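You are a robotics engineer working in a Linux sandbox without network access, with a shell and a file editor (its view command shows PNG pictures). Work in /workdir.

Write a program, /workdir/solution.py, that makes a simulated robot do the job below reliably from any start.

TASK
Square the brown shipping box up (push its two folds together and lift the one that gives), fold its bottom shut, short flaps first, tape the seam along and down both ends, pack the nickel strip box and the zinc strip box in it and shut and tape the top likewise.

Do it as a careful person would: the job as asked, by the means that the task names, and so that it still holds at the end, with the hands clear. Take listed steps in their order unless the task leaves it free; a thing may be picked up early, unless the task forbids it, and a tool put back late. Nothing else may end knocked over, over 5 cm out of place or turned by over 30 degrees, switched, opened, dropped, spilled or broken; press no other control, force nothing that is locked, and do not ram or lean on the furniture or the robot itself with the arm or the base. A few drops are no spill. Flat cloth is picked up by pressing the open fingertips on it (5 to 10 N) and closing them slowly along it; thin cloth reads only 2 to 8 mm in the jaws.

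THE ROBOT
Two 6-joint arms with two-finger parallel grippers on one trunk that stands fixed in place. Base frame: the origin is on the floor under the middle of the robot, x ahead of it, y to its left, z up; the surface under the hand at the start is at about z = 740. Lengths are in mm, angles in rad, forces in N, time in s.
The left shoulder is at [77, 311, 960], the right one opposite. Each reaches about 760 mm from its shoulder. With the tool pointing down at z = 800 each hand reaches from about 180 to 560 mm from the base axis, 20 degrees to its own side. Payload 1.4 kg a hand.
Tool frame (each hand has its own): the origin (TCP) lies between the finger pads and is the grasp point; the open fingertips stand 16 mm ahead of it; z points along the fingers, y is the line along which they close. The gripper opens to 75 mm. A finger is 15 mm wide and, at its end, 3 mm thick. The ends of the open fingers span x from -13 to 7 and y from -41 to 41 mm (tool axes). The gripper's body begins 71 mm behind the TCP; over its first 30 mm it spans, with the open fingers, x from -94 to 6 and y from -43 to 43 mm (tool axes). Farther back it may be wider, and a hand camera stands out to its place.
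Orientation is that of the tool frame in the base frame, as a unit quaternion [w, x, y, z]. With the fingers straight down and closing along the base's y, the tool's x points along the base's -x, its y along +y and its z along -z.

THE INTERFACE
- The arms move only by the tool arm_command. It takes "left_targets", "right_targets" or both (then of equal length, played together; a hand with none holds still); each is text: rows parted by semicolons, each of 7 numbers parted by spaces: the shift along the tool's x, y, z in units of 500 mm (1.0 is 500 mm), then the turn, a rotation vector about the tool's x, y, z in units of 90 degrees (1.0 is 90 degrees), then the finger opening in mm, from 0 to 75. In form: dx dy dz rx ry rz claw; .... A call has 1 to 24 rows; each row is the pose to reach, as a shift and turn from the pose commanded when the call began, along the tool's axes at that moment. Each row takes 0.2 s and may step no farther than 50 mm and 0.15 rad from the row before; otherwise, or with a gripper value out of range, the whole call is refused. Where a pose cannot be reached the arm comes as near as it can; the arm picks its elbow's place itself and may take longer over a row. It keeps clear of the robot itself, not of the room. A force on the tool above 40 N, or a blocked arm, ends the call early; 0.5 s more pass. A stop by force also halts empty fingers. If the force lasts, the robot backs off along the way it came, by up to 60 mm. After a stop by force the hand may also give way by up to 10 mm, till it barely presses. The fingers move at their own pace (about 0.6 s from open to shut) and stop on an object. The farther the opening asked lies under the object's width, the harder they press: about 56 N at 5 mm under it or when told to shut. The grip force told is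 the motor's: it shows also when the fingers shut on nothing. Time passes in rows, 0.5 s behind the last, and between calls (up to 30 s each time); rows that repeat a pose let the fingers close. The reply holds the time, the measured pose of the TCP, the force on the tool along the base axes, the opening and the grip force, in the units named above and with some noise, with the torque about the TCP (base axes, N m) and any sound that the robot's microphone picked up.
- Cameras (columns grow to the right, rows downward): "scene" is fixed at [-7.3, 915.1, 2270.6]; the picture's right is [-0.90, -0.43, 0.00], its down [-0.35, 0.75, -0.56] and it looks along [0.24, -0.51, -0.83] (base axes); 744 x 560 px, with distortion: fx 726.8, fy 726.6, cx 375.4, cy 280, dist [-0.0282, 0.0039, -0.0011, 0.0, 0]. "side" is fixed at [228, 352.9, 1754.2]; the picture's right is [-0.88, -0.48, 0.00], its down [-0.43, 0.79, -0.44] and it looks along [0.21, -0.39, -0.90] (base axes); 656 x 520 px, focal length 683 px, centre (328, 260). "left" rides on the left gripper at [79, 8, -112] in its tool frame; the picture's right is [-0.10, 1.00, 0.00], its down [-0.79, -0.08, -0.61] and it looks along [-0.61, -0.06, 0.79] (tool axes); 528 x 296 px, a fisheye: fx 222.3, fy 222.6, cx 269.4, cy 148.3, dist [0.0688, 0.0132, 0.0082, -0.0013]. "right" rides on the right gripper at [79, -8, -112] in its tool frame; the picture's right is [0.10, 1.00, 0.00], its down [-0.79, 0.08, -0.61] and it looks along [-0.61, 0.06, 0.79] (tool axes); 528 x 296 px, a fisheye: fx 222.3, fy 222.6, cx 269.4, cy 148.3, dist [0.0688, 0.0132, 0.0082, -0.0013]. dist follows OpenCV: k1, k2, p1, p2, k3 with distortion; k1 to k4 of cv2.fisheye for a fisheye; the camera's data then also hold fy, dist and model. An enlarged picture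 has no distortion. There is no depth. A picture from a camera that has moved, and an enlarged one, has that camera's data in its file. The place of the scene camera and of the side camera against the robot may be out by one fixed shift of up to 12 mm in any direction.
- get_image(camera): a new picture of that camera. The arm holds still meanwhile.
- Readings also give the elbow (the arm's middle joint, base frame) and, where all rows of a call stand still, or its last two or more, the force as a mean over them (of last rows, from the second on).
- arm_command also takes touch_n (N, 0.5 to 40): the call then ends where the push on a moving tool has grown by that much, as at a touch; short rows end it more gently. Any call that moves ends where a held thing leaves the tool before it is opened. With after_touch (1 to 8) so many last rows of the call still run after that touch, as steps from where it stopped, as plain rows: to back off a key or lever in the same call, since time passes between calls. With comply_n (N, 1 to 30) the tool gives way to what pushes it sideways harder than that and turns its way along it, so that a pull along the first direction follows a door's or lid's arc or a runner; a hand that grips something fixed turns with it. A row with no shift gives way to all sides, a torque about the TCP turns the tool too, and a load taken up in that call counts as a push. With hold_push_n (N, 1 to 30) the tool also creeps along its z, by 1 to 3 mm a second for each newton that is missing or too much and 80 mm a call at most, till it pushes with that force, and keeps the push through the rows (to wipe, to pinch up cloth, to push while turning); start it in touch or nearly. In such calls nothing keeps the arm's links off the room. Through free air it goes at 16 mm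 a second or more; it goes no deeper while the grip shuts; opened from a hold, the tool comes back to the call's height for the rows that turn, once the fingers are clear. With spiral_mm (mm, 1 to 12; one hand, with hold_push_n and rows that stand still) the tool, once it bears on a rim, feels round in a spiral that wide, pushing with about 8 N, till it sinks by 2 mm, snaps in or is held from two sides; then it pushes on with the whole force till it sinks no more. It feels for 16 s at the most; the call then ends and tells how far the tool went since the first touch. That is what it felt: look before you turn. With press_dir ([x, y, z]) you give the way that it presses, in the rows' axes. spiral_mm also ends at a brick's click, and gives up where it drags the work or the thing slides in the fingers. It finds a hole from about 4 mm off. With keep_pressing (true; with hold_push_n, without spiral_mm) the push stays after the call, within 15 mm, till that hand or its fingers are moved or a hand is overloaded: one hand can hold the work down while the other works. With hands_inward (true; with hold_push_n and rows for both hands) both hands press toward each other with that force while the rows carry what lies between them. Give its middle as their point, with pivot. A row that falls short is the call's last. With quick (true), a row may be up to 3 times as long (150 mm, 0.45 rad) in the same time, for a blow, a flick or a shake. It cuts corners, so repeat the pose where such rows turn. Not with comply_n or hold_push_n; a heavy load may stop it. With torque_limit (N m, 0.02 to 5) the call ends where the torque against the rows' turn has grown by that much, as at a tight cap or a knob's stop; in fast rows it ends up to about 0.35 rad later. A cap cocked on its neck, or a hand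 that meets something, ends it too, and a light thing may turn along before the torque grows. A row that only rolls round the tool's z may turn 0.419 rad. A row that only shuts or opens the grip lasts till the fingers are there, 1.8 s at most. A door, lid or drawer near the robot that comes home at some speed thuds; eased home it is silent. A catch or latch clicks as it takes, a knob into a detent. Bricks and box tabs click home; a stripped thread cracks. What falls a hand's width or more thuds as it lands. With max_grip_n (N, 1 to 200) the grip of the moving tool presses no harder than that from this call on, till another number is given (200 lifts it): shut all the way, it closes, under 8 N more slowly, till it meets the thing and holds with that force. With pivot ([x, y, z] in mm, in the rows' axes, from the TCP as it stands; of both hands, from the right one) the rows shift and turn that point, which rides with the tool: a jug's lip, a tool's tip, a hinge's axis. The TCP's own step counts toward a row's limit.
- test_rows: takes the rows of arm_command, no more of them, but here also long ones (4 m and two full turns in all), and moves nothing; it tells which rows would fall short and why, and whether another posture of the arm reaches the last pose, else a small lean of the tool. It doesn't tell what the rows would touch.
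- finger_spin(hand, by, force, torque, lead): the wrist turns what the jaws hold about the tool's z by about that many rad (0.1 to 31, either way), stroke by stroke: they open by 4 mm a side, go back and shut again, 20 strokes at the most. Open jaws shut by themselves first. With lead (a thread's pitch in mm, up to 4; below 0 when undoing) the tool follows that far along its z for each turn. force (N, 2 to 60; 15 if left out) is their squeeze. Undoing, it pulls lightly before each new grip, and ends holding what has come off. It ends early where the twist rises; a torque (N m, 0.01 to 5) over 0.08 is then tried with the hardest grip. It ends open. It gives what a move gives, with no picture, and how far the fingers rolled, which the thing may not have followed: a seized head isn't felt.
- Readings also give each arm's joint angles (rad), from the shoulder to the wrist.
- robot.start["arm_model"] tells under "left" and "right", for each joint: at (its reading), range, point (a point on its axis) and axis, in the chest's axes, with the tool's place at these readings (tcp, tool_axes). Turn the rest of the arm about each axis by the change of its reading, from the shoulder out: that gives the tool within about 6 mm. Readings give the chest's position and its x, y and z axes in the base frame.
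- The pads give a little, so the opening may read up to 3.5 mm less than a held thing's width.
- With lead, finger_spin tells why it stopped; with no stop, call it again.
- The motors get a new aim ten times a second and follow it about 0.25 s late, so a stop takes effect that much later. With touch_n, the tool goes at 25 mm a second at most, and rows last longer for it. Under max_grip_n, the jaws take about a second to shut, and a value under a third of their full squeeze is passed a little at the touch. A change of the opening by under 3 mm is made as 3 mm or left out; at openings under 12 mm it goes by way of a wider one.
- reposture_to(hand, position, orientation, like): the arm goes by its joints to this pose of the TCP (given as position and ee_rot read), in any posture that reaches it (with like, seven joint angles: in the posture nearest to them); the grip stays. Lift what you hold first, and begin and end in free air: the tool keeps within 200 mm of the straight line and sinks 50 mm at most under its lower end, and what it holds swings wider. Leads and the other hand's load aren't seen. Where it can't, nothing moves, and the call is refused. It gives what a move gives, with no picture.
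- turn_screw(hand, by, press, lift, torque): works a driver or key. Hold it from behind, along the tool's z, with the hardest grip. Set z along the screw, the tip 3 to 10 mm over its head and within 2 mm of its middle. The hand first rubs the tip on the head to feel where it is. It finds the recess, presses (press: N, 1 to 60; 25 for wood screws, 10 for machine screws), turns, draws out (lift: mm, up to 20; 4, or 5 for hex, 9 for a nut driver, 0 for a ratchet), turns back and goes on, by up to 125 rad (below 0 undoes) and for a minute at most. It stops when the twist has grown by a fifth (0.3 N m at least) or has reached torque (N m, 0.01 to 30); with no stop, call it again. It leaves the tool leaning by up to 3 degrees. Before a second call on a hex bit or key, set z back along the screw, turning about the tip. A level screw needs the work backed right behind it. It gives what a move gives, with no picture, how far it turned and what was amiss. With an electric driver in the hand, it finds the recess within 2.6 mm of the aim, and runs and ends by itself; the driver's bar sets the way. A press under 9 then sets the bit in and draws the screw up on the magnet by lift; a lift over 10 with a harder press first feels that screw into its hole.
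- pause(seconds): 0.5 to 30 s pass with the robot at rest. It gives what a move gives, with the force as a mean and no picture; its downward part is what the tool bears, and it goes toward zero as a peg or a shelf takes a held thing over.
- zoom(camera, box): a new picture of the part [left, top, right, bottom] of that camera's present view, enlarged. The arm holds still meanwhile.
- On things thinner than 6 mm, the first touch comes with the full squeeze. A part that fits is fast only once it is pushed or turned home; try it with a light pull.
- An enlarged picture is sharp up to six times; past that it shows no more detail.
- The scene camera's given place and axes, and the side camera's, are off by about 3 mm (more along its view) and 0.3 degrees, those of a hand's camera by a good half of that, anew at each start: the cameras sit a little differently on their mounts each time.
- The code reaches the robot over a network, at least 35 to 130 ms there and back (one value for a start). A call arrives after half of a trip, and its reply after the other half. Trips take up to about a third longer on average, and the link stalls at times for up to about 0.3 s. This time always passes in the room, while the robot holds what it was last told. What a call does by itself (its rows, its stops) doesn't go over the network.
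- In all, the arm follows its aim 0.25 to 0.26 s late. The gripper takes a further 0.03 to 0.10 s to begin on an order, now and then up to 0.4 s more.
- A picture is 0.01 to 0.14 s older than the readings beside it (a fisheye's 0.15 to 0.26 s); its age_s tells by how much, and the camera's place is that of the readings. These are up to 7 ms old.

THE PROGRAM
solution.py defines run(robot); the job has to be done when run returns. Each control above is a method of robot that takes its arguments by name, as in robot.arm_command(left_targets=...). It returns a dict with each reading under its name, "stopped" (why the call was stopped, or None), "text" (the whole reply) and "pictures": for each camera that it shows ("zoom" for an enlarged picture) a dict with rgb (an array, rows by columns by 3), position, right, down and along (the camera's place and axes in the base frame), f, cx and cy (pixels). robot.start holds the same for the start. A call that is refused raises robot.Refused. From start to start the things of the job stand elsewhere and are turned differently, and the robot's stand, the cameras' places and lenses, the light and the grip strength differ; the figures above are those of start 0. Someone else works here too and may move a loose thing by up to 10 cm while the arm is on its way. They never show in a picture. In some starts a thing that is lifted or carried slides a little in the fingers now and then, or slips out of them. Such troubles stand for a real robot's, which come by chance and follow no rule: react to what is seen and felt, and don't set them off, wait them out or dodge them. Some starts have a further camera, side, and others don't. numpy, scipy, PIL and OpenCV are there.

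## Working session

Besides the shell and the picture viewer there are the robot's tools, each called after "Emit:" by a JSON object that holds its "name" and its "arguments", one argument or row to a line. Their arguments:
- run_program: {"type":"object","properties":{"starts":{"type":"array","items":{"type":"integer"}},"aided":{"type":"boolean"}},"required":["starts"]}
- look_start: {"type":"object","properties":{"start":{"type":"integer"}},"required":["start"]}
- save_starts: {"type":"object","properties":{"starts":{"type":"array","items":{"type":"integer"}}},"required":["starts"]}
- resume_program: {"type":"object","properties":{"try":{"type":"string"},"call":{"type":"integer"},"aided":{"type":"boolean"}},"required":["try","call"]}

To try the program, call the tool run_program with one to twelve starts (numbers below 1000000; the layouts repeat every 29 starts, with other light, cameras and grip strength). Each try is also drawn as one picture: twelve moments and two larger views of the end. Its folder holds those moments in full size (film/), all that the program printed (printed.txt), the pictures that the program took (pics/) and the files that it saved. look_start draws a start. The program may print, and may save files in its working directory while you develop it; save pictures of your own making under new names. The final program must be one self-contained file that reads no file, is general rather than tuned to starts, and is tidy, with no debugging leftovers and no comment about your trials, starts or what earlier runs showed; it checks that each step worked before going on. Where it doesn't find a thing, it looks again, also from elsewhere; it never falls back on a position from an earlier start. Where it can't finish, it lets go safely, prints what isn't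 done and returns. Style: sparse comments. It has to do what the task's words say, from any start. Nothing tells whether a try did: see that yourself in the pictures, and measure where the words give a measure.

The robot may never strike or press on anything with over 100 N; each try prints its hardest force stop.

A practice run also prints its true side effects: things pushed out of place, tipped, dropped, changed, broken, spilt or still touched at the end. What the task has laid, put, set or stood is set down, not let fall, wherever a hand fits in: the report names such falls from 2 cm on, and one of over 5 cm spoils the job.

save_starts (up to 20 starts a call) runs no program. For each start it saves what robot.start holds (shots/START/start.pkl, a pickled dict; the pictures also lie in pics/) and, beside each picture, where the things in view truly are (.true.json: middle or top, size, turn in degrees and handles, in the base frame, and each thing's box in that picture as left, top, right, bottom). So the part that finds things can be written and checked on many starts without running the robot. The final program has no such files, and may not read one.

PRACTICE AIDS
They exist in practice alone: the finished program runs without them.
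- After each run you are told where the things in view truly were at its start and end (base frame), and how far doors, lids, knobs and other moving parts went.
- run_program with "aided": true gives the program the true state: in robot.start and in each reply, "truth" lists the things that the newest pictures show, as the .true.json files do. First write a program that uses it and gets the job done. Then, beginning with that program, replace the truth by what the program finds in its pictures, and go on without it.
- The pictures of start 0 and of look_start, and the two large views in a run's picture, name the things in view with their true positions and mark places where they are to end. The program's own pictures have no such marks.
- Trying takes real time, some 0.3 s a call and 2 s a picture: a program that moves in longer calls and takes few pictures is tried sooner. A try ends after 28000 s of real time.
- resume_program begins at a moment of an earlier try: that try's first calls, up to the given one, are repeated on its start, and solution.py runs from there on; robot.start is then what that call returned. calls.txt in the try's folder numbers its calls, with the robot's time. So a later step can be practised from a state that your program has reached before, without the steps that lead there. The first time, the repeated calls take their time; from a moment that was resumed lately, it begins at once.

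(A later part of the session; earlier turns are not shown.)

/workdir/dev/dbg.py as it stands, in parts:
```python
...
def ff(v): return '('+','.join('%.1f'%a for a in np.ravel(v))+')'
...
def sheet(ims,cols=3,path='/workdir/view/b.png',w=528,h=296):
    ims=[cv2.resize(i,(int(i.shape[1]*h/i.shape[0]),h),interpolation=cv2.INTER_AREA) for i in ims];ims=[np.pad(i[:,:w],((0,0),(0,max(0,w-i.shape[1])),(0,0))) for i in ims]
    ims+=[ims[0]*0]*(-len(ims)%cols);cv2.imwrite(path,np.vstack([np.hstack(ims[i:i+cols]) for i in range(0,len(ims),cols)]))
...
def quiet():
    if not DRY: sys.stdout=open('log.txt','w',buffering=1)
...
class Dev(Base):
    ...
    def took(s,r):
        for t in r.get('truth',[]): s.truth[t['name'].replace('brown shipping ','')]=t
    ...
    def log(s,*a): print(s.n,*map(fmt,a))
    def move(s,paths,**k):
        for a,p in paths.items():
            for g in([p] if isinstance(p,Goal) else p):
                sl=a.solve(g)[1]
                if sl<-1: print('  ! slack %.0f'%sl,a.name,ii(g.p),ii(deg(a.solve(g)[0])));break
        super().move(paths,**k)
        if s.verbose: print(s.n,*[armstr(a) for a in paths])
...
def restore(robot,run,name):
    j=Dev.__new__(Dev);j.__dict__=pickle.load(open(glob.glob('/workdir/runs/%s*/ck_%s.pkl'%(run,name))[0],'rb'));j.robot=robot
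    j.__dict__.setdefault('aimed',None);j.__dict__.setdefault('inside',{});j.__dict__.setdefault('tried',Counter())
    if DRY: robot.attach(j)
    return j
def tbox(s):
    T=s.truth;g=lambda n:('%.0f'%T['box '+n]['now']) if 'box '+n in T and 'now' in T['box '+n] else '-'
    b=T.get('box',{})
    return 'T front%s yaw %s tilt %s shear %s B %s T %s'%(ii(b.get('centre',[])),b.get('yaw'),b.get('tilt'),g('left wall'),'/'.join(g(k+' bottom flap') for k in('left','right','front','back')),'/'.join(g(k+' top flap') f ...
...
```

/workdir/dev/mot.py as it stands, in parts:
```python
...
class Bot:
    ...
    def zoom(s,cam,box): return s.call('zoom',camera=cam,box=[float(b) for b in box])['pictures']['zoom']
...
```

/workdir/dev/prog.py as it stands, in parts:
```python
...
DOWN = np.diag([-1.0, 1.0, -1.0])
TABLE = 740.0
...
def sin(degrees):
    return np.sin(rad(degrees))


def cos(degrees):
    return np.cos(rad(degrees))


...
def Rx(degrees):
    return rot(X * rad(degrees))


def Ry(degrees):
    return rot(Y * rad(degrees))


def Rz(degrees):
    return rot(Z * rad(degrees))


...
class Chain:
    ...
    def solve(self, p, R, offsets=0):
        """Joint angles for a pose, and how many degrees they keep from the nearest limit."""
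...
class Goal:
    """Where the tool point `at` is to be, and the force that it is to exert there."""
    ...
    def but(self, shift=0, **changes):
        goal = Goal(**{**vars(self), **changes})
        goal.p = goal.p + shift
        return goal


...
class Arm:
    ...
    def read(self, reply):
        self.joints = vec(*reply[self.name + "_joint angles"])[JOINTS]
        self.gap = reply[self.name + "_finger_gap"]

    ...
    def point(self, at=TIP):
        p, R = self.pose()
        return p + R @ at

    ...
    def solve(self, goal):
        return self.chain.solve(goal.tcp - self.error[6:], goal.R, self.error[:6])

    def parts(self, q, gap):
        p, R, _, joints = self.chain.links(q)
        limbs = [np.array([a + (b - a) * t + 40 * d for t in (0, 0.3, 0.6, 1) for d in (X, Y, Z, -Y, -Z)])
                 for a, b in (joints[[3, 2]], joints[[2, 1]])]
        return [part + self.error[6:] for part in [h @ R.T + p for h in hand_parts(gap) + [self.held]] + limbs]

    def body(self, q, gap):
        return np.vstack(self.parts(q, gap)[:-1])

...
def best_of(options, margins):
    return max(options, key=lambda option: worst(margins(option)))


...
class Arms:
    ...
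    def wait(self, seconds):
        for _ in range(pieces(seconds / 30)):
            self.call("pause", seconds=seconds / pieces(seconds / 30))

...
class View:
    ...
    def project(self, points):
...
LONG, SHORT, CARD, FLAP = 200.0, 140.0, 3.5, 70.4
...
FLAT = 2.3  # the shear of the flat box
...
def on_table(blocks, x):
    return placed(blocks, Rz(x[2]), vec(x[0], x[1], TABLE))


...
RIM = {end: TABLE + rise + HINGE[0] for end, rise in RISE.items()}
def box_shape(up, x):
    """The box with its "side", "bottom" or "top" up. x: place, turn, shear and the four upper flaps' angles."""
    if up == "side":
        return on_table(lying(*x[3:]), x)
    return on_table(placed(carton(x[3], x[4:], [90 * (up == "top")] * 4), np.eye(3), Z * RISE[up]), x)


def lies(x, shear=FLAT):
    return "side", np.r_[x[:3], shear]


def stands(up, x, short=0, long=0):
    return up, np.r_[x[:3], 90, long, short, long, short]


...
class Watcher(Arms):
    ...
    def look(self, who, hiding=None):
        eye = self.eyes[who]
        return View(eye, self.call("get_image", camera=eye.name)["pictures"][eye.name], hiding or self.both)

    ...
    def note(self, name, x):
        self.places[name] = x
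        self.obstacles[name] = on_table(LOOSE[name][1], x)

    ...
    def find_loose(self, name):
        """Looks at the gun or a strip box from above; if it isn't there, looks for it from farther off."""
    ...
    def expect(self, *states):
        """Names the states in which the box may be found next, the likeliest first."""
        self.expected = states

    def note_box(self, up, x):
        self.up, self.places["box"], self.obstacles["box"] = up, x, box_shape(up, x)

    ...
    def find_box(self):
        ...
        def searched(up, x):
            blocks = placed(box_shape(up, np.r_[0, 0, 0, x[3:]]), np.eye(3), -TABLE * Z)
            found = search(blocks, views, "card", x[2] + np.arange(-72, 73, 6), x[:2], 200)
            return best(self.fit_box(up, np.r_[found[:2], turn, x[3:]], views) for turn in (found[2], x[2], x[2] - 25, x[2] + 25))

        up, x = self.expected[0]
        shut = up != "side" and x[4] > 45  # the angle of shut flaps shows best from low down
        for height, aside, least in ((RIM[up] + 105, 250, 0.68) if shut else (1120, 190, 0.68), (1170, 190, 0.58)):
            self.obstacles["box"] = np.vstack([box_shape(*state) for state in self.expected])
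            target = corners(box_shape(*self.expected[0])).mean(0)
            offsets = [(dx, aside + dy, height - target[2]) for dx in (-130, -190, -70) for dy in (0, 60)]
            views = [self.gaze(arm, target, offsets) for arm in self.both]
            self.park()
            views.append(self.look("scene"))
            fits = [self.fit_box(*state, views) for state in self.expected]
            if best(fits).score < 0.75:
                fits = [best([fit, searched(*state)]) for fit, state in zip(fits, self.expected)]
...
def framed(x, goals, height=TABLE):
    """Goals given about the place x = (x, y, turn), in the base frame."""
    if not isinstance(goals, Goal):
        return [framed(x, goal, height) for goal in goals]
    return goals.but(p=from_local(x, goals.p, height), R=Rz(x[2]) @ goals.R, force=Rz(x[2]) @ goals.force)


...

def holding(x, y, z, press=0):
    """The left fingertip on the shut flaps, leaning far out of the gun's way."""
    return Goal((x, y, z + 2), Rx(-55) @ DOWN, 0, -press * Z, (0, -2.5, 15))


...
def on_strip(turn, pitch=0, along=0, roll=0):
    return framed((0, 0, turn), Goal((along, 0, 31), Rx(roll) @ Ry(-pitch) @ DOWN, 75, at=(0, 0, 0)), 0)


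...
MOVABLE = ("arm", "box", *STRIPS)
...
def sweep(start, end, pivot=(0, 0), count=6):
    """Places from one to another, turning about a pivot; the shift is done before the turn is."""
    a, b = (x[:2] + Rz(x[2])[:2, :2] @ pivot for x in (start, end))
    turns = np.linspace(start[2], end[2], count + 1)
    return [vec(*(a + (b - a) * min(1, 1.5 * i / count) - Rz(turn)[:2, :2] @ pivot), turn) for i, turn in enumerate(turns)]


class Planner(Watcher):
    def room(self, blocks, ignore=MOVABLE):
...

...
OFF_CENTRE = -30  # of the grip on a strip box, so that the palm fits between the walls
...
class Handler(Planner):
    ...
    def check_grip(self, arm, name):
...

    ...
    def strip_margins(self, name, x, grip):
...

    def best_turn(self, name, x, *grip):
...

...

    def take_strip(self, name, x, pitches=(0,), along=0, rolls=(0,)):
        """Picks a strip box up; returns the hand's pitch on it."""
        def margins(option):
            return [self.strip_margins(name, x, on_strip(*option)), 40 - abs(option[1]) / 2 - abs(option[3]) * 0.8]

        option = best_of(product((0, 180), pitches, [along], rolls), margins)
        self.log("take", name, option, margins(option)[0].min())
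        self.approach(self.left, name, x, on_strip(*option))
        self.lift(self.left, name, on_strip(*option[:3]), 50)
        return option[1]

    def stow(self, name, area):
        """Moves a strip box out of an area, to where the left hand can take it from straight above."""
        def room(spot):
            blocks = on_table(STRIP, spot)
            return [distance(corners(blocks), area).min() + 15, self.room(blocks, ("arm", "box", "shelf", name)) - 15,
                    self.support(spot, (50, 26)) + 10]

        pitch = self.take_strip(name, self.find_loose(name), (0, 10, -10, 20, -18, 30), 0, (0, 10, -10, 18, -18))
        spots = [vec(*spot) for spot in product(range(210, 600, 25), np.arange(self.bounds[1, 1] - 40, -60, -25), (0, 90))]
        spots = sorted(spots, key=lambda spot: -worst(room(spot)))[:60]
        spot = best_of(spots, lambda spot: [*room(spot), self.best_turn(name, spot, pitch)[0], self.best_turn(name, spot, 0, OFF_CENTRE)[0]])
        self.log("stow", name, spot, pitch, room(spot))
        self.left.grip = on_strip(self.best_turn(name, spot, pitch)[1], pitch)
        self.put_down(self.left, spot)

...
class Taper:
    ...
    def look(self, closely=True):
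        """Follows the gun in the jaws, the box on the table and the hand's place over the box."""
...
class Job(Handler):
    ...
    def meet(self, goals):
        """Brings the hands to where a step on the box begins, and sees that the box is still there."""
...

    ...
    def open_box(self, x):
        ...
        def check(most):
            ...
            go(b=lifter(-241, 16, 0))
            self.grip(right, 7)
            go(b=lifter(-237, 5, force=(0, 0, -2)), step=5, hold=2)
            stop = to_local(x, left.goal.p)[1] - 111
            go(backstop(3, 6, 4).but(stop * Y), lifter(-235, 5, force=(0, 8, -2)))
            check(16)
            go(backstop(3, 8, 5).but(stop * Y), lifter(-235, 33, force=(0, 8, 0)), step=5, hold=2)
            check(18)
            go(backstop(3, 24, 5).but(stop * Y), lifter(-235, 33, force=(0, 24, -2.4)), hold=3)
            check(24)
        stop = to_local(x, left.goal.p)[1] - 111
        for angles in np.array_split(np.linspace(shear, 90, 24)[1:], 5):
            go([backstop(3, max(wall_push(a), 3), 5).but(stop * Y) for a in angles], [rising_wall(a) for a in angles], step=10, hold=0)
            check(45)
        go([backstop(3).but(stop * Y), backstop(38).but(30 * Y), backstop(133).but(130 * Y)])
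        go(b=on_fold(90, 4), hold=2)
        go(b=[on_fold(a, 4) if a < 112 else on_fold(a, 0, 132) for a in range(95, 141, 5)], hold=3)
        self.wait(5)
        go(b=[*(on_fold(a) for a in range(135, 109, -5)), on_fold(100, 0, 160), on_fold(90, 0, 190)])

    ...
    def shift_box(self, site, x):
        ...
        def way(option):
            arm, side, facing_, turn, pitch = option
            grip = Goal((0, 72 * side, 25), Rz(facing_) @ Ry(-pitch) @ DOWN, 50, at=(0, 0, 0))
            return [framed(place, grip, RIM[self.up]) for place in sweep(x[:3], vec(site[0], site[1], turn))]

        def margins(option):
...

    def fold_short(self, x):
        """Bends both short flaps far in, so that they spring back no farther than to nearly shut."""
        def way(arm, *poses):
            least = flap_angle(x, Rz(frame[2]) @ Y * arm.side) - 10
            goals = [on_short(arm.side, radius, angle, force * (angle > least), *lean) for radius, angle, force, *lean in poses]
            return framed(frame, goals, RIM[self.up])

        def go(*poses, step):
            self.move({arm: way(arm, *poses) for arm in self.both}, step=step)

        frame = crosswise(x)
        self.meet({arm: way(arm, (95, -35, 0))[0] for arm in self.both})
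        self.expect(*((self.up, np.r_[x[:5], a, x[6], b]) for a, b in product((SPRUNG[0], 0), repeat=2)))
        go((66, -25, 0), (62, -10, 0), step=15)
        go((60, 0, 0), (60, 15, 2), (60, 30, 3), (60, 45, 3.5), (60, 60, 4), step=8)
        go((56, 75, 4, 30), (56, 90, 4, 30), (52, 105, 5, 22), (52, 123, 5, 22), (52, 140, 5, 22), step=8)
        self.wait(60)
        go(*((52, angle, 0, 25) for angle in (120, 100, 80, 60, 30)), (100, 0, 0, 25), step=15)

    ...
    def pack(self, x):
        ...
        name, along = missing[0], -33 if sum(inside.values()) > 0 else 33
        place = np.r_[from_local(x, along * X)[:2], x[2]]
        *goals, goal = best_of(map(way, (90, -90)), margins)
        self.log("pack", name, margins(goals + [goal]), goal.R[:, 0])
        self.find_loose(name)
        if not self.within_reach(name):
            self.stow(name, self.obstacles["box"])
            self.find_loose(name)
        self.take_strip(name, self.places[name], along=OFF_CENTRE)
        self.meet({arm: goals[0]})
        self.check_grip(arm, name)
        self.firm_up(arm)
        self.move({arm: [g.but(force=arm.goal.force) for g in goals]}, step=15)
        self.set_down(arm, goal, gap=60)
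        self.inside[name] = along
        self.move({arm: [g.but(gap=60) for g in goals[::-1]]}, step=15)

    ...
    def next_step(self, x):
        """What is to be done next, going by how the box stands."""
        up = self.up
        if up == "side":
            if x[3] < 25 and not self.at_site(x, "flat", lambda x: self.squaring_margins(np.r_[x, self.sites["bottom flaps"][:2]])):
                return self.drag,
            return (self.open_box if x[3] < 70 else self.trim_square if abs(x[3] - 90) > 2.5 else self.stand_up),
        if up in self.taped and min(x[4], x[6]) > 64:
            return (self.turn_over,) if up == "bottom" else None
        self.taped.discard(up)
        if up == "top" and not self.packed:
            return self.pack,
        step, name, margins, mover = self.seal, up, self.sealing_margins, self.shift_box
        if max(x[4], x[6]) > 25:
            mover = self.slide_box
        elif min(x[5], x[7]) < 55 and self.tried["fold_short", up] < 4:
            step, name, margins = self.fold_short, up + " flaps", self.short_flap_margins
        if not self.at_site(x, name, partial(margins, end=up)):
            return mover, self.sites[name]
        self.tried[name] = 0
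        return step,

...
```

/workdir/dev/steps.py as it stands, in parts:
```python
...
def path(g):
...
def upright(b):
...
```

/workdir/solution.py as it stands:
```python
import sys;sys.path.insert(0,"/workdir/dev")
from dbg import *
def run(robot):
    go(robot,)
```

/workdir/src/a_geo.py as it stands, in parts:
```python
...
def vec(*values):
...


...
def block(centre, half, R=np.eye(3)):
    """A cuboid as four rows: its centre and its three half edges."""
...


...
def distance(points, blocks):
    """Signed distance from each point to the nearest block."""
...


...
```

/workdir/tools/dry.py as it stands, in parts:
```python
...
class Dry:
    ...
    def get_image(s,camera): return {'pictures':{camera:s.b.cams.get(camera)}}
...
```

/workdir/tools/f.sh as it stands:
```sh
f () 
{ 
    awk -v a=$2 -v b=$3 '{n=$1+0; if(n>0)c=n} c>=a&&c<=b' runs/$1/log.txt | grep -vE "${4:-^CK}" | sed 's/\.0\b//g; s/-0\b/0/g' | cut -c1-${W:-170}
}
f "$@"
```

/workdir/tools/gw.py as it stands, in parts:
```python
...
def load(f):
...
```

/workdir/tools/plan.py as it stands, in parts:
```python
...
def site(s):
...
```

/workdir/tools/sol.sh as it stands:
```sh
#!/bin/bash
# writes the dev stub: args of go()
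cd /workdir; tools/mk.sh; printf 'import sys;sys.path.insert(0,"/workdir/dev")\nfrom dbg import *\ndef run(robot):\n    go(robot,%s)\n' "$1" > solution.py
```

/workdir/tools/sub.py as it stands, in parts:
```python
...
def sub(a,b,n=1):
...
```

```bash
cd /workdir; cat tools/sub.py; sed -n 1,122p src/a_geo.py; cat > /tmp/t1.py <<'E'
import os;os.environ['DRY']='1'
import sys;sys.path.insert(0,'/workdir/dev')
from dbg import *
j=Dev.__new__(Dev);j.__dict__=pickle.load(open('/workdir/runs/104_start102/ck_466.pkl','rb'))
j.note_box('top',vec(366.1,-89.1,0.1,90.9,0,1.5,0.9,2.4));x=vec(258.8,38,89.3);j.note('zinc',x)
arm=j.left
from scipy.spatial import ConvexHull
def dense(q):
    P=[]
    for part in arm.parts(q,75)[:5]:
        for a in part:
            for b in part: P+= [a+(b-a)*t for t in np.linspace(0,1,7)]
    return np.array(P)
solid=np.array([block((366,-89,740+81),(103,73,82))])
for o in product((0,180),(0,10,-10,20,30),(0,25,-25),(0,10,-10,-18,18)):
    g=on_strip(*o);m=j.strip_margins('zinc',x,g).min()
    if m>12:
        q=arm.solve(framed(x,g))[0]
        print(o,'%.0f'%m,'sparse %.0f solid %.0f dense %.0f'%(distance(arm.body(q,75),j.obstacles['box']).min(),distance(arm.body(q,75),solid).min(),distance(dense(q),solid).min()))
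E
python3 /tmp/t1.py
```

```text
import glob
def sub(a,b,n=1):
    fs=[f for f in glob.glob('/workdir/src/*.py') if a in open(f).read()]
    assert len(fs)==1,(a,fs)
    s=open(fs[0]).read();assert s.count(a)==n,(a,s.count(a));open(fs[0],'w').write(s.replace(a,b))
def redef(name,text):
    import re
    for f in glob.glob('/workdir/src/*.py'):
        s=open(f).read();m=re.search(r'^( *)def %s\(.*?(?=\n+\1(?:def |@)|\n\n\n\S|\n*\Z)'%name,s,re.S|re.M)
        if m:
            open(f,'w').write(s[:m.start()]+text.strip('\n')+s[m.end():]);return
    assert 0,name
"""Squares a flat shipping box, shuts and tapes its bottom, packs it, shuts and tapes its top."""
import re
from collections import Counter
from contextlib import suppress
from functools import partial
from itertools import product

import cv2
import numpy as np
from scipy.optimize import minimize

X, Y, Z = np.eye(3)
DOWN = np.diag([-1.0, 1.0, -1.0])
TABLE = 740.0
rad, deg, norm = np.radians, np.degrees, np.linalg.norm


class Trouble(Exception):
    """A step did not have its effect."""


# ---------------------------------------------------------------- geometry

def vec(*values):
    return np.array(values, float)


def unit(v):
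    return v / norm(v)


def cross(a, b):
    return np.array([a[1] * b[2] - a[2] * b[1], a[2] * b[0] - a[0] * b[2], a[0] * b[1] - a[1] * b[0]])


def sin(degrees):
    return np.sin(rad(degrees))


def cos(degrees):
    return np.cos(rad(degrees))


def wrap(degrees, period=360):
    return (degrees + period / 2) % period - period / 2


def heading(v):
    return deg(np.arctan2(v[1], v[0]))


def rot(w):
    return cv2.Rodrigues(np.asarray(w, float))[0]


def rotvec(R):
    return cv2.Rodrigues(np.ascontiguousarray(R))[0].ravel()


def Rx(degrees):
    return rot(X * rad(degrees))


def Ry(degrees):
    return rot(Y * rad(degrees))


def Rz(degrees):
    return rot(Z * rad(degrees))


def from_quaternion(q):
    return rot(unit(vec(*q[1:]) + 1e-12) * 2 * np.arctan2(norm(q[1:]), q[0]))


def to_quaternion(R):
    w = rotvec(R) + 1e-12
    return np.r_[np.cos(norm(w) / 2), np.sin(norm(w) / 2) * unit(w)]


def aim(z, x_hint):
    z = unit(z)
    x = unit(x_hint - z * (x_hint @ z))
    return np.c_[x, cross(z, x), z]


def turn_about(axis, a, b):
    return np.arctan2(axis @ cross(a, b), a @ b - (a @ axis) * (b @ axis))


def block(centre, half, R=np.eye(3)):
    """A cuboid as four rows: its centre and its three half edges."""
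    return np.vstack([centre, (R * half).T])


def placed(blocks, R, p):
    blocks = np.asarray(blocks) @ R.T
    blocks[:, 0] += p
    return blocks


def corners(blocks):
    signs = np.array([(1, *s) for s in product((-1, 0, 1), repeat=3)], float)
    return (signs @ np.asarray(blocks)).reshape(-1, 3)


def distance(points, blocks):
    """Signed distance from each point to the nearest block."""
    half = norm(blocks[:, 1:], axis=2)
    local = (points[None] - blocks[:, :1]) @ (blocks[:, 1:] / half[..., None]).transpose(0, 2, 1)
    over = np.abs(local) - half[:, None]
    return (norm(np.maximum(over, 0), axis=2) + np.minimum(over.max(2), 0)).min(0)


def hits(origin, rays, blocks):
    inverse = np.linalg.inv(blocks[:, 1:])
    start = (origin - blocks[:, :1]) @ inverse
    step = rays @ inverse + 1e-12
    a, b = (-1 - start) / step, (1 - start) / step
    return (np.maximum(np.minimum(a, b).max(2), 0) < np.maximum(a, b).min(2)).any(0)


(180, 0, 0, 0) 13 sparse -2 solid -42 dense -42
(180, 0, 0, -10) 13 sparse -1 solid -42 dense -42
(180, 0, 0, -18) 14 sparse -1 solid -42 dense -42
(180, 0, 25, 0) 15 sparse 0 solid -57 dense -57
(180, 0, 25, -10) 15 sparse 0 solid -66 dense -67
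(180, 0, 25, -18) 15 sparse 0 solid -66 dense -67
(180, 0, -25, 0) 19 sparse 4 solid -17 dense -17
(180, 0, -25, -10) 16 sparse 1 solid -17 dense -17
(180, 0, -25, -18) 16 sparse 1 solid -17 dense -17
(180, 10, 0, 0) 19 sparse 4 solid -31 dense -31
(180, 10, 0, -10) 19 sparse 4 solid -31 dense -31
(180, 10, 0, -18) 19 sparse 4 solid -31 dense -31
(180, 10, 25, 0) 13 sparse -2 solid -56 dense -56
(180, 10, 25, -10) 13 sparse -2 solid -56 dense -56
(180, 10, 25, -18) 13 sparse -2 solid -56 dense -56
(180, 10, -25, 0) 15 sparse 1 solid -6 dense -6
(180, 10, -25, -10) 15 sparse 0 solid -6 dense -6
(180, 10, -25, -18) 14 sparse -0 solid -6 dense -6
(180, -10, 0, 0) 14 sparse -1 solid -56 dense -56
(180, -10, 0, -10) 14 sparse -1 solid -56 dense -56
(180, -10, 0, -18) 14 sparse -1 solid -56 dense -56
(180, -10, 25, 0) 17 sparse 2 solid -57 dense -57
(180, -10, 25, -10) 14 sparse -1 solid -65 dense -69
(180, -10, 25, -18) 17 sparse 2 solid -65 dense -73
(180, -10, -25, 0) 15 sparse -0 solid -31 dense -31
(180, -10, -25, -10) 14 sparse -1 solid -31 dense -31
(180, -10, -25, -18) 15 sparse 0 solid -31 dense -31
(180, 20, 0, 0) 16 sparse 1 solid -18 dense -18
(180, 20, 0, -10) 15 sparse 1 solid -18 dense -18
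(180, 20, 0, -18) 16 sparse 1 solid -18 dense -18
(180, 20, 25, 0) 15 sparse 1 solid -43 dense -43
(180, 20, 25, -10) 14 sparse 1 solid -43 dense -43
(180, 20, 25, -18) 14 sparse 1 solid -43 dense -43
(180, 20, -25, 0) 22 sparse 7 solid 7 dense 7
(180, 20, -25, -10) 21 sparse 6 solid 7 dense 7
(180, 20, -25, -18) 21 sparse 6 solid 7 dense 7
(180, 30, 0, 0) 14 sparse -1 solid -3 dense -3
(180, 30, 0, -10) 14 sparse -1 solid -3 dense -3
(180, 30, 0, -18) 13 sparse -2 solid -3 dense -3
(180, 30, 25, 0) 14 sparse -1 solid -28 dense -28
(180, 30, 25, -10) 14 sparse -1 solid -28 dense -28
(180, 30, 25, -18) 14 sparse -1 solid -28 dense -28
(180, 30, -25, 0) 37 sparse 22 solid 22 dense 22
(180, 30, -25, -10) 37 sparse 22 solid 22 dense 22
(180, 30, -25, -18) 36 sparse 21 solid 22 dense 22
```

```bash
cd /workdir; cat > /tmp/e.py <<'E'
import sys;sys.path.insert(0,'tools')
from sub import *
sub('''def lies(x, shear=FLAT):''','''def box_bulk(up, x):
    """The box as an obstacle: filled up to its flaps' tips when it stands."""
    if up == "side":
        return box_shape(up, x)
    half = (RIM[up] - TABLE + FLAP * cos(min(x[4:]))) / 2
    return np.vstack([box_shape(up, x), on_table([block(half * Z, (LONG / 2, SHORT / 2, half))], x)])


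def lies(x, shear=FLAT):''')
sub('''self.obstacles["box"] = up, x, box_shape(up, x)''','''self.obstacles["box"] = up, x, box_bulk(up, x)''')
sub('''np.vstack([box_shape(*state) for state in self.expected])''','''np.vstack([box_bulk(*state) for state in self.expected])''')
sub('''def holding(x, y, z, press=0):''','''def round_long(side, turn, pitch, bend=0):
    """The jaws round a long flap that is bent out by an angle."""
    R = Rx(-side * bend)
    return Goal(72 * side * Y + R @ Z * 25, R @ Rz(turn) @ Ry(-pitch) @ DOWN, 50, at=(0, 0, 0))


def holding(x, y, z, press=0):''')
sub('''            arm, side, facing_, turn, pitch = option
            grip = Goal((0, 72 * side, 25), Rz(facing_) @ Ry(-pitch) @ DOWN, 50, at=(0, 0, 0))
            return [framed(place, grip, RIM[self.up]) for place in sweep(x[:3], vec(site[0], site[1], turn))]
''','''            _, side, roll, turn, pitch = option
            return [framed(place, round_long(side, roll, pitch), RIM[self.up]) for place in sweep(x[:3], vec(site[0], site[1], turn))]
''')
sub('''    def fold_short(self, x):''','''    def straighten(self, x):
        """Bends back a long flap that leans in and would stop the short ones."""
        def way(arm, roll, pitch):
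            grip = round_long(side, roll, pitch).but(-35 * sin(lean) * side * Y, gap=60)
            bent = [round_long(side, roll, pitch, bend).but(gap=0, force=-4 * Z) for bend in (3, min(0.8 * lean + 6, 35))]
            return framed(x, [grip.but(70 * Z), grip, *bent], RIM[self.up])

        side, lean = 1 if x[6] > x[4] else -1, max(x[4], x[6])
        option = best_of(product(self.both, (0, 180), (0, 15, 30, -12)), lambda o: [self.margins(o[0], way(*o), MOVABLE), 60 - abs(o[2]) / 2])
        arm, (above, grip, upright, bent) = option[0], way(*option)
        self.log("straighten", arm.name, option[1:], side, lean)
        self.meet({arm: above})
        self.expect((self.up, np.where(np.arange(8) == 5 + side, 0, x)), (self.up, x))
        self.move({arm: grip}, step=20, hold=2)
        self.grip(arm, 0)
        self.check_grip(arm, "box")
        self.move({arm: [upright, bent]}, step=5, turn=0.05)
        self.wait(8)
        self.move({arm: upright.but(force=0 * Z)}, step=5, turn=0.05)
        self.grip(arm, 40)
        self.move({arm: arm.goal.but(70 * Z)})

    def fold_short(self, x):''')
sub('''        if max(x[4], x[6]) > 25:
            mover = self.slide_box
        elif min(x[5], x[7]) < 55 and self.tried["fold_short", up] < 4:
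''','''        if max(x[4], x[6]) > 25 and self.tried["seal", up]:
            mover = self.slide_box
        elif min(x[5], x[7]) < 55 and self.tried["fold_short", up] < 4:
            if max(x[4], x[6]) > (3 if self.tried["fold_short", up] else 5) and self.tried["straighten", up] < 4:
                return self.straighten,
''')
sub('''    def take_strip(self, name, x, pitches=(0,), along=0, rolls=(0,)):
        """Picks a strip box up; returns the hand's pitch on it."""
        def margins(option):
            return [self.strip_margins(name, x, on_strip(*option)), 40 - abs(option[1]) / 2 - abs(option[3]) * 0.8]

        option = best_of(product((0, 180), pitches, [along], rolls), margins)
''','''    def take_strip(self, name, x, pitches=(0,), alongs=(OFF_CENTRE,), rolls=(0,)):
        """Picks a strip box up; returns the hand's pitch on it and its place along it."""
        def margins(option):
            return [self.strip_margins(name, x, on_strip(*option)), 40 - np.abs(option[1:]) @ (0.5, 0.2, 0.8)]

        option = best_of(product((0, 180), pitches, alongs, rolls), margins)
''')
sub('''        return option[1]

''','''        return option[1:3]

''')
sub('''        pitch = self.take_strip(name, self.find_loose(name), (0, 10, -10, 20, -18, 30), 0, (0, 10, -10, 18, -18))''',
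'''        grip = self.take_strip(name, self.find_loose(name), (0, 10, -10, 20, -18, 30), (0, -25, 25), (0, 10, -10, 18, -18))''')
sub('''self.best_turn(name, spot, pitch)[0], self.best_turn''','''self.best_turn(name, spot, *grip)[0], self.best_turn''')
sub('''        self.log("stow", name, spot, pitch, room(spot))
        self.left.grip = on_strip(self.best_turn(name, spot, pitch)[1], pitch)''','''        self.log("stow", name, spot, grip, room(spot))
        self.left.grip = on_strip(self.best_turn(name, spot, *grip)[1], *grip)''')
sub('''self.take_strip(name, self.places[name], along=OFF_CENTRE)''','''self.take_strip(name, self.places[name])''')
sub('''force=(0, 24, -2.4)), hold=3)
            check(24)
''','''force=(0, 24, -2.4)), hold=3)
            check(24)
            for _ in range(5):
                self.peek()
                self.wait(3)
                check(24)
''')
E
python3 /tmp/e.py; cat >> dev/dbg.py <<'E'
def _peek(s):
    s.look('scene');print('   peek',tbox(s))
Dev.peek=_peek
E
grep CK runs/104_start65/log.txt | head -3;grep CK runs/104_start68/log.txt | head -4; grep -n "STEP" runs/104_start68/log.txt | head -4; tools/sol.sh "'104_start65','103','stand_up'"
```

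```text
CK 42
CK 103
CK 129
CK 42
CK 91
CK 134
CK 177
10:49 STEP drag side
31:98 STEP open_box side
55:141 STEP open_box side
79:184 STEP open_box side
```

Emit:
{"name": "resume_program", "arguments": {
  "try": "104_start65",
  "call": 103,
  "aided": true
}}

```text
start 65: the program ran to its end; ended at 312 s after 47 calls; force stops 0; side effects: none; picture: runs/105_start65/film.png
truly, at the start (base frame, mm): brown shipping box middle [410.0, -128.0, 742.0], turned -73.0 degrees; nickel strip box middle [425.0, 120.0, 758.0], turned -4.0 degrees; brown shipping box inside top [372.0, -140.0, 813.0], turned -73.0 degrees; zinc strip box middle [568.0, 70.0, 758.0], turned -123.0 degrees; brown shipping box left bottom flap middle [327.0, -123.0, 748.0], turned to 0.0 degrees (shut 90.0, open 0.0); brown shipping box front bottom flap middle [332.0, -153.0, 742.0], turned to 0.0 degrees (shut 90.0, open 0.0); brown shipping box left wall middle [401.0, -100.0, 748.0], turned to 2.0 degrees (shut 90.0, open 0.0); brown shipping box back bottom flap middle [374.0, -286.0, 751.0], turned to 0.0 degrees (shut 90.0, open 0.0); brown shipping box back wall middle [452.0, -262.0, 751.0], turned to 178.0 degrees (shut 90.0, open 0.0); brown shipping box left top flap middle [475.0, -76.0, 748.0], turned to 0.0 degrees (shut 90.0, open 0.0); brown shipping box right bottom flap middle [387.0, -314.0, 744.0], turned to -0.0 degrees (shut 90.0, open 0.0); brown shipping box front top flap middle [488.0, -104.0, 742.0], turned to 0.0 degrees (shut 90.0, open 0.0); brown shipping box right wall middle [461.0, -291.0, 744.0], turned to 2.0 degrees (shut 90.0, open 0.0); brown shipping box back top flap middle [530.0, -237.0, 751.0], turned to 0.0 degrees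 (shut 90.0, open 0.0)
truly, at the end (base frame, mm): brown shipping box middle [421.0, -45.0, 742.0], turned -99.0 degrees; nickel strip box middle [361.0, 182.0, 758.0], turned 0.0 degrees; brown shipping box inside top [382.0, -39.0, 813.0], turned -99.0 degrees; zinc strip box middle [507.0, 178.0, 758.0], turned 2.0 degrees; brown shipping box right bottom flap middle [328.0, -133.0, 814.0], turned to 0.0 degrees (shut 90.0, open 0.0); brown shipping box right wall middle [405.0, -145.0, 814.0], turned to 90.3 degrees (shut 90.0, open 0.0); brown shipping box back bottom flap middle [341.0, -31.0, 885.0], turned to 0.0 degrees (shut 90.0, open 0.0); brown shipping box right top flap middle [481.0, -157.0, 814.0], turned to -0.0 degrees (shut 90.0, open 0.0); brown shipping box back wall middle [421.0, -44.0, 885.0], turned to 89.7 degrees (shut 90.0, open 0.0); brown shipping box left bottom flap middle [361.0, 68.0, 814.0], turned to 0.0 degrees (shut 90.0, open 0.0); brown shipping box back top flap middle [501.0, -57.0, 885.0], turned to 0.0 degrees (shut 90.0, open 0.0); brown shipping box left wall middle [437.0, 56.0, 814.0], turned to 90.3 degrees (shut 90.0, open 0.0); red tape gun middle [561.0, -448.0, 769.0], turned 2.0 degrees; brown shipping box front bottom flap middle [341.0, -32.0, 742.0], turned to 0.1 degrees (shut 90.0, open 0.0); brown shipping box left top flap middle [513.0, 44.0, 814.0], turned to 0.0 degrees (shut 90.0, open 0.0); brown shipping box front top flap middle [501.0, -58.0, 742.0], turned to 0.1 degrees (shut 90.0, open 0.0)
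truly, parts that move: brown shipping box left bottom flap turns from 90 (shut) to 0 (open) degrees: 0 at the start, 0 to 0 on the way, 0 at the end; brown shipping box front bottom flap turns from 90 (shut) to 0 (open) degrees: 0 at the start, 0 to 0.1 on the way, 0.1 at the end; brown shipping box left wall turns from 90 (shut) to 0 (open) degrees: 2 at the start, 2 to 135 on the way, 90.3 at the end; brown shipping box back bottom flap turns from 90 (shut) to 0 (open) degrees: 0 at the start, 0 to 0 on the way, 0 at the end; brown shipping box back wall turns from 90 (shut) to 0 (open) degrees: 178 at the start, 45 to 178 on the way, 89.7 at the end; brown shipping box left top flap turns from 90 (shut) to 0 (open) degrees: 0 at the start, 0 to 0 on the way, 0 at the end; brown shipping box right bottom flap turns from 90 (shut) to 0 (open) degrees: -0 at the start, -0 to -0 on the way, 0 at the end; brown shipping box front top flap turns from 90 (shut) to 0 (open) degrees: 0 at the start, 0 to 0.1 on the way, 0.1 at the end
```

```bash
cd /workdir; tools/f.sh 105_start65 100 200 '^CK|^[0-9]+ box' | cut -c1-110
```

```text
     T front(413,-69,742) yaw -100 tilt 0 shear 2 B 0/0/0/0 T 0/0/0/0
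110 site flat (408.1,-59.7,-13.2) 15.8 17.3
110 STEP open_box side
115 confirm (-2.1,0.8,0.1) 0.98 [[72 73] [70 73] [27 27]]
117 fold 4.5 -221.7 (-8.5,97,0.2)
121   lags (-8.8,-2.4,-3) (-1.2,0.7,4.8)
122   lags (-8.9,-3.9,-2.6) (-2.5,1.9,1.2)
123   lags (-10.4,-8.6,-1.6) (-2.4,8.5,6.1)
   peek T front(416,-53,742) yaw -99 tilt 0 shear 13 B 0/0/0/0 T 0/0/0/0
125   lags (-9.9,-8.1,-1.4) (-2.3,8.4,7)
   peek T front(416,-53,742) yaw -99 tilt 0 shear 13 B 0/0/0/0 T 0/0/0/0
127   lags (-10.2,-8.2,-1.4) (-2,8.4,7.4)
   peek T front(416,-53,742) yaw -99 tilt 0 shear 13 B 0/0/0/0 T 0/0/0/0
129   lags (-9.9,-8.6,-1.2) (-2,8.4,8.1)
   peek T front(416,-53,742) yaw -99 tilt 0 shear 14 B 0/0/0/0 T 0/0/0/0
131   lags (-10.2,-8.5,-1.6) (-2.2,8.6,8.2)
   peek T front(416,-53,742) yaw -99 tilt 0 shear 14 B 0/0/0/0 T 0/0/0/0
133   lags (-9.9,-8,-1.4) (-1.9,8.5,8.6)
134   lags (-9.1,-2,-3.9) (-1.3,-3,3.6)
135   lags (-8.9,-1.5,-3.9) (-2,-13.7,2.3)
136   lags (-8.6,-1.8,-3.8) (-1.7,-11.6,18)
137   lags (-8.6,-1.8,-3.8) (-1.8,5.5,26.9)
138   lags (-8.6,-1.8,-3.8) (-1.8,11.8,26.7)
     T front(421,-45,742) yaw -99 tilt 0 shear 90 B 0/0/0/0 T 0/0/0/0
STOPPED
```

```bash
cd /workdir; tools/f.sh 104_start68 98 118 '^CK|^[0-9]+ box' | cut -c1-110; cat > solution.py <<'E'
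import sys;sys.path.insert(0,"/workdir/dev")
from dbg import *
def run(robot):
    quiet();j=restore(robot,'104_start68','91');j.took(robot.start)
    for a in j.both: a.read(robot.start)
    for i in range(8):
        j.peek();print(*[ff(a.point()) for a in j.both],j.truth['box']['tilt'],j.truth['box right wall']['centre'],j.truth['box back wall']['centre'])
        if i in(0,7): j.look('right')
        j.wait(2)
E
```

```text
     T front(404,13,742) yaw -94 tilt 0 shear 2 B 0/0/0/0 T 0/0/0/0
98 site flat (396,17.2,-3.2) 20.4 21.3
98 STEP open_box side
101 zinc (558.1,198.3,91.3) 0.75 110
101 take zinc [0 -10 0 0] 36
103 zinc (557.3,201.5,91.3) 0.92 78
104 at zinc (0.2,0.7,1.2)
106 stow zinc (435,245,0) -10 [26.2 34 24]
111 down (2.1,0.4,5.7) (0.2,0.1,0)
```

```bash
cd /workdir; tools/f.sh 104_start68 118 134 '^CK|^[0-9]+ box' | cut -c1-110; grep -E "stow|take " runs/104_start68/log.txt | head -12
```

```text
120 confirm (-1.8,0.2,0.1) 1.00 [[70 70] [71 72] [119 119]]
122 fold 2.17 -222.3 (-5.1,98.9,-2.3)
126   lags (-5.1,-1.1,-4.7) (3.6,3.2,4)
127   lags (-5.5,-3.4,-4.9) (0.5,7.7,1.7)
128   lags (-6,-7.1,-3.2) (0.2,11.6,3.6)
129   lags (-4.8,-1.6,-4.8) (4.8,-7,-2.3)
130   lags (-5.3,-1.6,-5.5) (5.3,-29,-13.1)
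131   lags (-5,0.9,-5.5) (10.7,-58.6,-25.9)
132 TROUBLE the fold does not give
52 take nickel [0 0 0 0] 78.8
57 stow nickel (310.0,195.0,90.0) 0 [28.2 156.4 50.0]
69 take zinc [180 20 0 0] 43.9
74 stow zinc (560.0,195.0,90.0) 20 [38.0 72.1 50.0]
101 take zinc [0 -10 0 0] 36.0
106 stow zinc (435.0,245.0,0.0) -10 [26.2 34.0 24.0]
144 take zinc [0 0 0 0] 76.1
149 stow zinc (560.0,220.0,90.0) 0 [24.7 81.7 25.0]
187 take zinc [0 0 0 -10] 61.0
193 stow zinc (560.0,195.0,90.0) 0 [22.6 72.1 50.0]
204 take nickel [180 0 0 0] 89.1
209 stow nickel (335.0,220.0,0.0) 0 [35.7 134.0 49.0]
```

Emit:
{"name": "resume_program", "arguments": {
  "try": "104_start68",
  "call": 128,
  "aided": true
}}

```text
start 68: the program crashed; ended at 266 s after 1 calls; force stops 0; side effects: ct carton back is still touched; ct carton is still touched; picture: runs/106_start68/film.png
truly, at the start (base frame, mm): brown shipping box middle [452.0, -91.0, 742.0], turned -106.0 degrees; nickel strip box middle [375.0, 137.0, 758.0], turned -178.0 degrees; brown shipping box inside top [414.0, -80.0, 813.0], turned -106.0 degrees; zinc strip box middle [552.0, 120.0, 758.0], turned 119.0 degrees; red tape gun middle [439.0, -438.0, 769.0], turned 5.0 degrees; brown shipping box left bottom flap middle [386.0, -41.0, 748.0], turned to 0.0 degrees (shut 90.0, open 0.0); brown shipping box front bottom flap middle [374.0, -68.0, 742.0], turned to 0.0 degrees (shut 90.0, open 0.0); brown shipping box left wall middle [460.0, -62.0, 748.0], turned to 2.0 degrees (shut 90.0, open 0.0); brown shipping box right wall middle [405.0, -255.0, 744.0], turned to 2.0 degrees (shut 90.0, open 0.0); brown shipping box right top flap middle [479.0, -276.0, 744.0], turned to -0.0 degrees (shut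 90.0, open 0.0); brown shipping box right bottom flap middle [330.0, -233.0, 744.0], turned to -0.0 degrees (shut 90.0, open 0.0); brown shipping box back wall middle [413.0, -225.0, 751.0], turned to 178.0 degrees (shut 90.0, open 0.0); brown shipping box left top flap middle [534.0, -84.0, 748.0], turned to 0.0 degrees (shut 90.0, open 0.0); brown shipping box back top flap middle [491.0, -248.0, 751.0], turned to 0.0 degrees (shut 90.0, open 0.0); brown shipping box back bottom flap middle [335.0, -203.0, 751.0], turned to 0.0 degrees (shut 90.0, open 0.0); brown shipping box front top flap middle [530.0, -114.0, 742.0], turned to 0.0 degrees (shut 90.0, open 0.0)
truly, at the end (base frame, mm): brown shipping box middle [406.0, 26.0, 752.0], turned -94.0 degrees; nickel strip box middle [308.0, 198.0, 758.0], turned 90.0 degrees; brown shipping box inside top [367.0, 31.0, 823.0], turned -94.0 degrees; zinc strip box middle [439.0, 246.0, 758.0], turned 0.0 degrees; brown shipping box left wall middle [408.0, 56.0, 757.0], turned to 2.0 degrees (shut 90.0, open 0.0); brown shipping box right wall middle [395.0, -144.0, 760.0], turned to 2.0 degrees (shut 90.0, open 0.0); brown shipping box left top flap middle [486.0, 51.0, 757.0], turned to 0.0 degrees (shut 90.0, open 0.0); brown shipping box back wall middle [397.0, -113.0, 765.0], turned to 178.0 degrees (shut 90.0, open 0.0); brown shipping box right bottom flap middle [317.0, -138.0, 759.0], turned to 0.0 degrees (shut 90.0, open 0.0); brown shipping box left bottom flap middle [331.0, 61.0, 757.0], turned to 0.0 degrees (shut 90.0, open 0.0); brown shipping box right top flap middle [472.0, -149.0, 760.0], turned to 0.0 degrees (shut 90.0, open 0.0); brown shipping box front top flap middle [487.0, 20.0,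 752.0], turned to 0.1 degrees (shut 90.0, open 0.0); brown shipping box back bottom flap middle [316.0, -108.0, 765.0], turned to 0.0 degrees (shut 90.0, open 0.0); brown shipping box front bottom flap middle [325.0, 31.0, 752.0], turned to 0.1 degrees (shut 90.0, open 0.0); brown shipping box back top flap middle [478.0, -119.0, 765.0], turned to 0.0 degrees (shut 90.0, open 0.0); red tape gun middle [439.0, -438.0, 769.0], turned 5.0 degrees
truly, parts that move: brown shipping box left bottom flap turns from 90 (shut) to 0 (open) degrees: 0 at the start, 0 to 0 on the way, 0 at the end; brown shipping box front bottom flap turns from 90 (shut) to 0 (open) degrees: 0 at the start, 0 to 0.1 on the way, 0.1 at the end; brown shipping box left wall turns from 90 (shut) to 0 (open) degrees: 2 at the start, 2 to 2 on the way, 2 at the end; brown shipping box right wall turns from 90 (shut) to 0 (open) degrees: 2 at the start, 2 to 2 on the way, 2 at the end; brown shipping box right top flap turns from 90 (shut) to 0 (open) degrees: -0 at the start, -0 to 0.1 on the way, 0 at the end; brown shipping box right bottom flap turns from 90 (shut) to 0 (open) degrees: -0 at the start, -0 to -0 on the way, 0 at the end; brown shipping box back wall turns from 90 (shut) to 0 (open) degrees: 178 at the start, 178 to 178 on the way, 178 at the end; brown shipping box left top flap turns from 90 (shut) to 0 (open) degrees: 0 at the start, 0 to 0 on the way, 0 at the end
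Traceback (most recent call last):
  File "solution.py", line 8, in run
    if i in(0,7): j.look('right')
                  ~~~~~~^^^^^^^^^
  File "/workdir/dev/prog.py", line 781, in look
    eye = self.eyes[who]
          ~~~~~~~~~^^^^^
KeyError: 'right'
```

```bash
cd /workdir; cut -c1-120 runs/106_start68/log.txt; ls runs/106_start68/pics | tail -14
```

```text
   peek T front(406,26,752) yaw -94.0 tilt 2 shear 2 B 0/0/0/0 T 0/0/0/0
(410.3,116.0,739.2) (389.6,-205.7,773.4) 2 [395.0, -144.0, 760.0] [397.0, -113.0, 765.0]
156_scene.json
156_scene.png
```

```bash
cd /workdir; cat > solution.py <<'E'
import sys;sys.path.insert(0,"/workdir/dev")
from dbg import *
def run(robot):
    quiet();j=restore(robot,'104_start68','91');j.took(robot.start)
    for a in j.both: a.read(robot.start)
    ims=[]
    for c in('left','right'):
        ims.append(robot.zoom(camera=c,box=[225,95,315,155])['pictures']['zoom']['rgb'][...,::-1])
    p=robot.get_image(camera='scene')['pictures']['scene'];v=j.look('scene')
    for a in j.both:
        u=v.project(a.point()[None])[0];ims.append(robot.zoom(camera='scene',box=[int(u[0]-30),int(u[1]-20),int(u[0]+30),int(u[1]+20)])['pictures']['zoom']['rgb'][...,::-1])
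    sheet(ims,2,w=600,h=400)
    for i in range(4):
        j.peek();print(*[ff(a.point()) for a in j.both],j.truth['box']['tilt'],j.truth['box right wall']['centre'],j.truth['box back wall']['centre'])
        j.wait(5)
E
```

```text
(no output)
```

Emit:
{"name": "resume_program", "arguments": {
  "try": "104_start68",
  "call": 128,
  "aided": true
}}

```text
start 68: the program ran to its end; ended at 289 s after 14 calls; force stops 0; side effects: ct carton back is still touched; ct carton is still touched; picture: runs/107_start68/film.png
truly, at the start (base frame, mm): brown shipping box middle [452.0, -91.0, 742.0], turned -106.0 degrees; nickel strip box middle [375.0, 137.0, 758.0], turned -178.0 degrees; brown shipping box inside top [414.0, -80.0, 813.0], turned -106.0 degrees; zinc strip box middle [552.0, 120.0, 758.0], turned 119.0 degrees; red tape gun middle [439.0, -438.0, 769.0], turned 5.0 degrees; brown shipping box left bottom flap middle [386.0, -41.0, 748.0], turned to 0.0 degrees (shut 90.0, open 0.0); brown shipping box front bottom flap middle [374.0, -68.0, 742.0], turned to 0.0 degrees (shut 90.0, open 0.0); brown shipping box left wall middle [460.0, -62.0, 748.0], turned to 2.0 degrees (shut 90.0, open 0.0); brown shipping box right wall middle [405.0, -255.0, 744.0], turned to 2.0 degrees (shut 90.0, open 0.0); brown shipping box right top flap middle [479.0, -276.0, 744.0], turned to -0.0 degrees (shut 90.0, open 0.0); brown shipping box right bottom flap middle [330.0, -233.0, 744.0], turned to -0.0 degrees (shut 90.0, open 0.0); brown shipping box back wall middle [413.0, -225.0, 751.0], turned to 178.0 degrees (shut 90.0, open 0.0); brown shipping box left top flap middle [534.0, -84.0, 748.0], turned to 0.0 degrees (shut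 90.0, open 0.0); brown shipping box back top flap middle [491.0, -248.0, 751.0], turned to 0.0 degrees (shut 90.0, open 0.0); brown shipping box back bottom flap middle [335.0, -203.0, 751.0], turned to 0.0 degrees (shut 90.0, open 0.0); brown shipping box front top flap middle [530.0, -114.0, 742.0], turned to 0.0 degrees (shut 90.0, open 0.0)
truly, at the end (base frame, mm): brown shipping box middle [407.0, 26.0, 752.0], turned -94.0 degrees; nickel strip box middle [308.0, 198.0, 758.0], turned 90.0 degrees; brown shipping box inside top [367.0, 31.0, 824.0], turned -94.0 degrees; zinc strip box middle [439.0, 246.0, 758.0], turned 0.0 degrees; brown shipping box left wall middle [409.0, 56.0, 758.0], turned to 2.0 degrees (shut 90.0, open 0.0); brown shipping box right wall middle [395.0, -144.0, 761.0], turned to 2.0 degrees (shut 90.0, open 0.0); brown shipping box left top flap middle [486.0, 51.0, 758.0], turned to 0.0 degrees (shut 90.0, open 0.0); brown shipping box back wall middle [397.0, -113.0, 766.0], turned to 178.0 degrees (shut 90.0, open 0.0); brown shipping box right bottom flap middle [318.0, -138.0, 761.0], turned to 0.0 degrees (shut 90.0, open 0.0); brown shipping box left bottom flap middle [331.0, 61.0, 758.0], turned to 0.0 degrees (shut 90.0, open 0.0); brown shipping box right top flap middle [473.0, -149.0, 761.0], turned to 0.0 degrees (shut 90.0, open 0.0); brown shipping box front top flap middle [488.0, 21.0, 753.0], turned to 0.1 degrees (shut 90.0, open 0.0); brown shipping box back bottom flap middle [316.0, -108.0, 766.0], turned to 0.0 degrees (shut 90.0, open 0.0); brown shipping box front bottom flap middle [325.0, 31.0, 752.0], turned to 0.1 degrees (shut 90.0, open 0.0); brown shipping box back top flap middle [479.0, -118.0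, 767.0], turned to 0.0 degrees (shut 90.0, open 0.0); red tape gun middle [439.0, -438.0, 769.0], turned 5.0 degrees
truly, parts that move: brown shipping box left bottom flap turns from 90 (shut) to 0 (open) degrees: 0 at the start, 0 to 0 on the way, 0 at the end; brown shipping box front bottom flap turns from 90 (shut) to 0 (open) degrees: 0 at the start, 0 to 0.1 on the way, 0.1 at the end; brown shipping box left wall turns from 90 (shut) to 0 (open) degrees: 2 at the start, 2 to 2 on the way, 2 at the end; brown shipping box right wall turns from 90 (shut) to 0 (open) degrees: 2 at the start, 2 to 2 on the way, 2 at the end; brown shipping box right top flap turns from 90 (shut) to 0 (open) degrees: -0 at the start, -0 to -0 on the way, 0 at the end; brown shipping box right bottom flap turns from 90 (shut) to 0 (open) degrees: -0 at the start, -0 to -0 on the way, 0 at the end; brown shipping box back wall turns from 90 (shut) to 0 (open) degrees: 178 at the start, 178 to 178 on the way, 178 at the end; brown shipping box left top flap turns from 90 (shut) to 0 (open) degrees: 0 at the start, 0 to 0 on the way, 0 at the end
```

```bash
cd /workdir; cut -c1-120 runs/107_start68/log.txt
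```

```text
   peek T front(406,26,752) yaw -94.0 tilt 2 shear 2 B 0/0/0/0 T 0/0/0/0
(410.3,116.0,739.2) (389.6,-205.7,773.4) 2 [395.0, -144.0, 760.0] [397.0, -113.0, 765.0]
   peek T front(406,26,752) yaw -94.0 tilt 2 shear 2 B 0/0/0/0 T 0/0/0/0
(409.9,115.8,739.0) (390.3,-205.8,774.4) 2 [395.0, -144.0, 760.0] [397.0, -113.0, 766.0]
   peek T front(406,26,752) yaw -94.0 tilt 2 shear 2 B 0/0/0/0 T 0/0/0/0
(409.7,115.7,739.0) (390.1,-205.1,774.4) 2 [395.0, -144.0, 761.0] [397.0, -113.0, 766.0]
   peek T front(407,26,752) yaw -94.0 tilt 2 shear 2 B 0/0/0/0 T 0/0/0/0
(410.4,116.1,739.1) (391.1,-205.1,775.0) 2 [395.0, -144.0, 761.0] [397.0, -113.0, 766.0]
```

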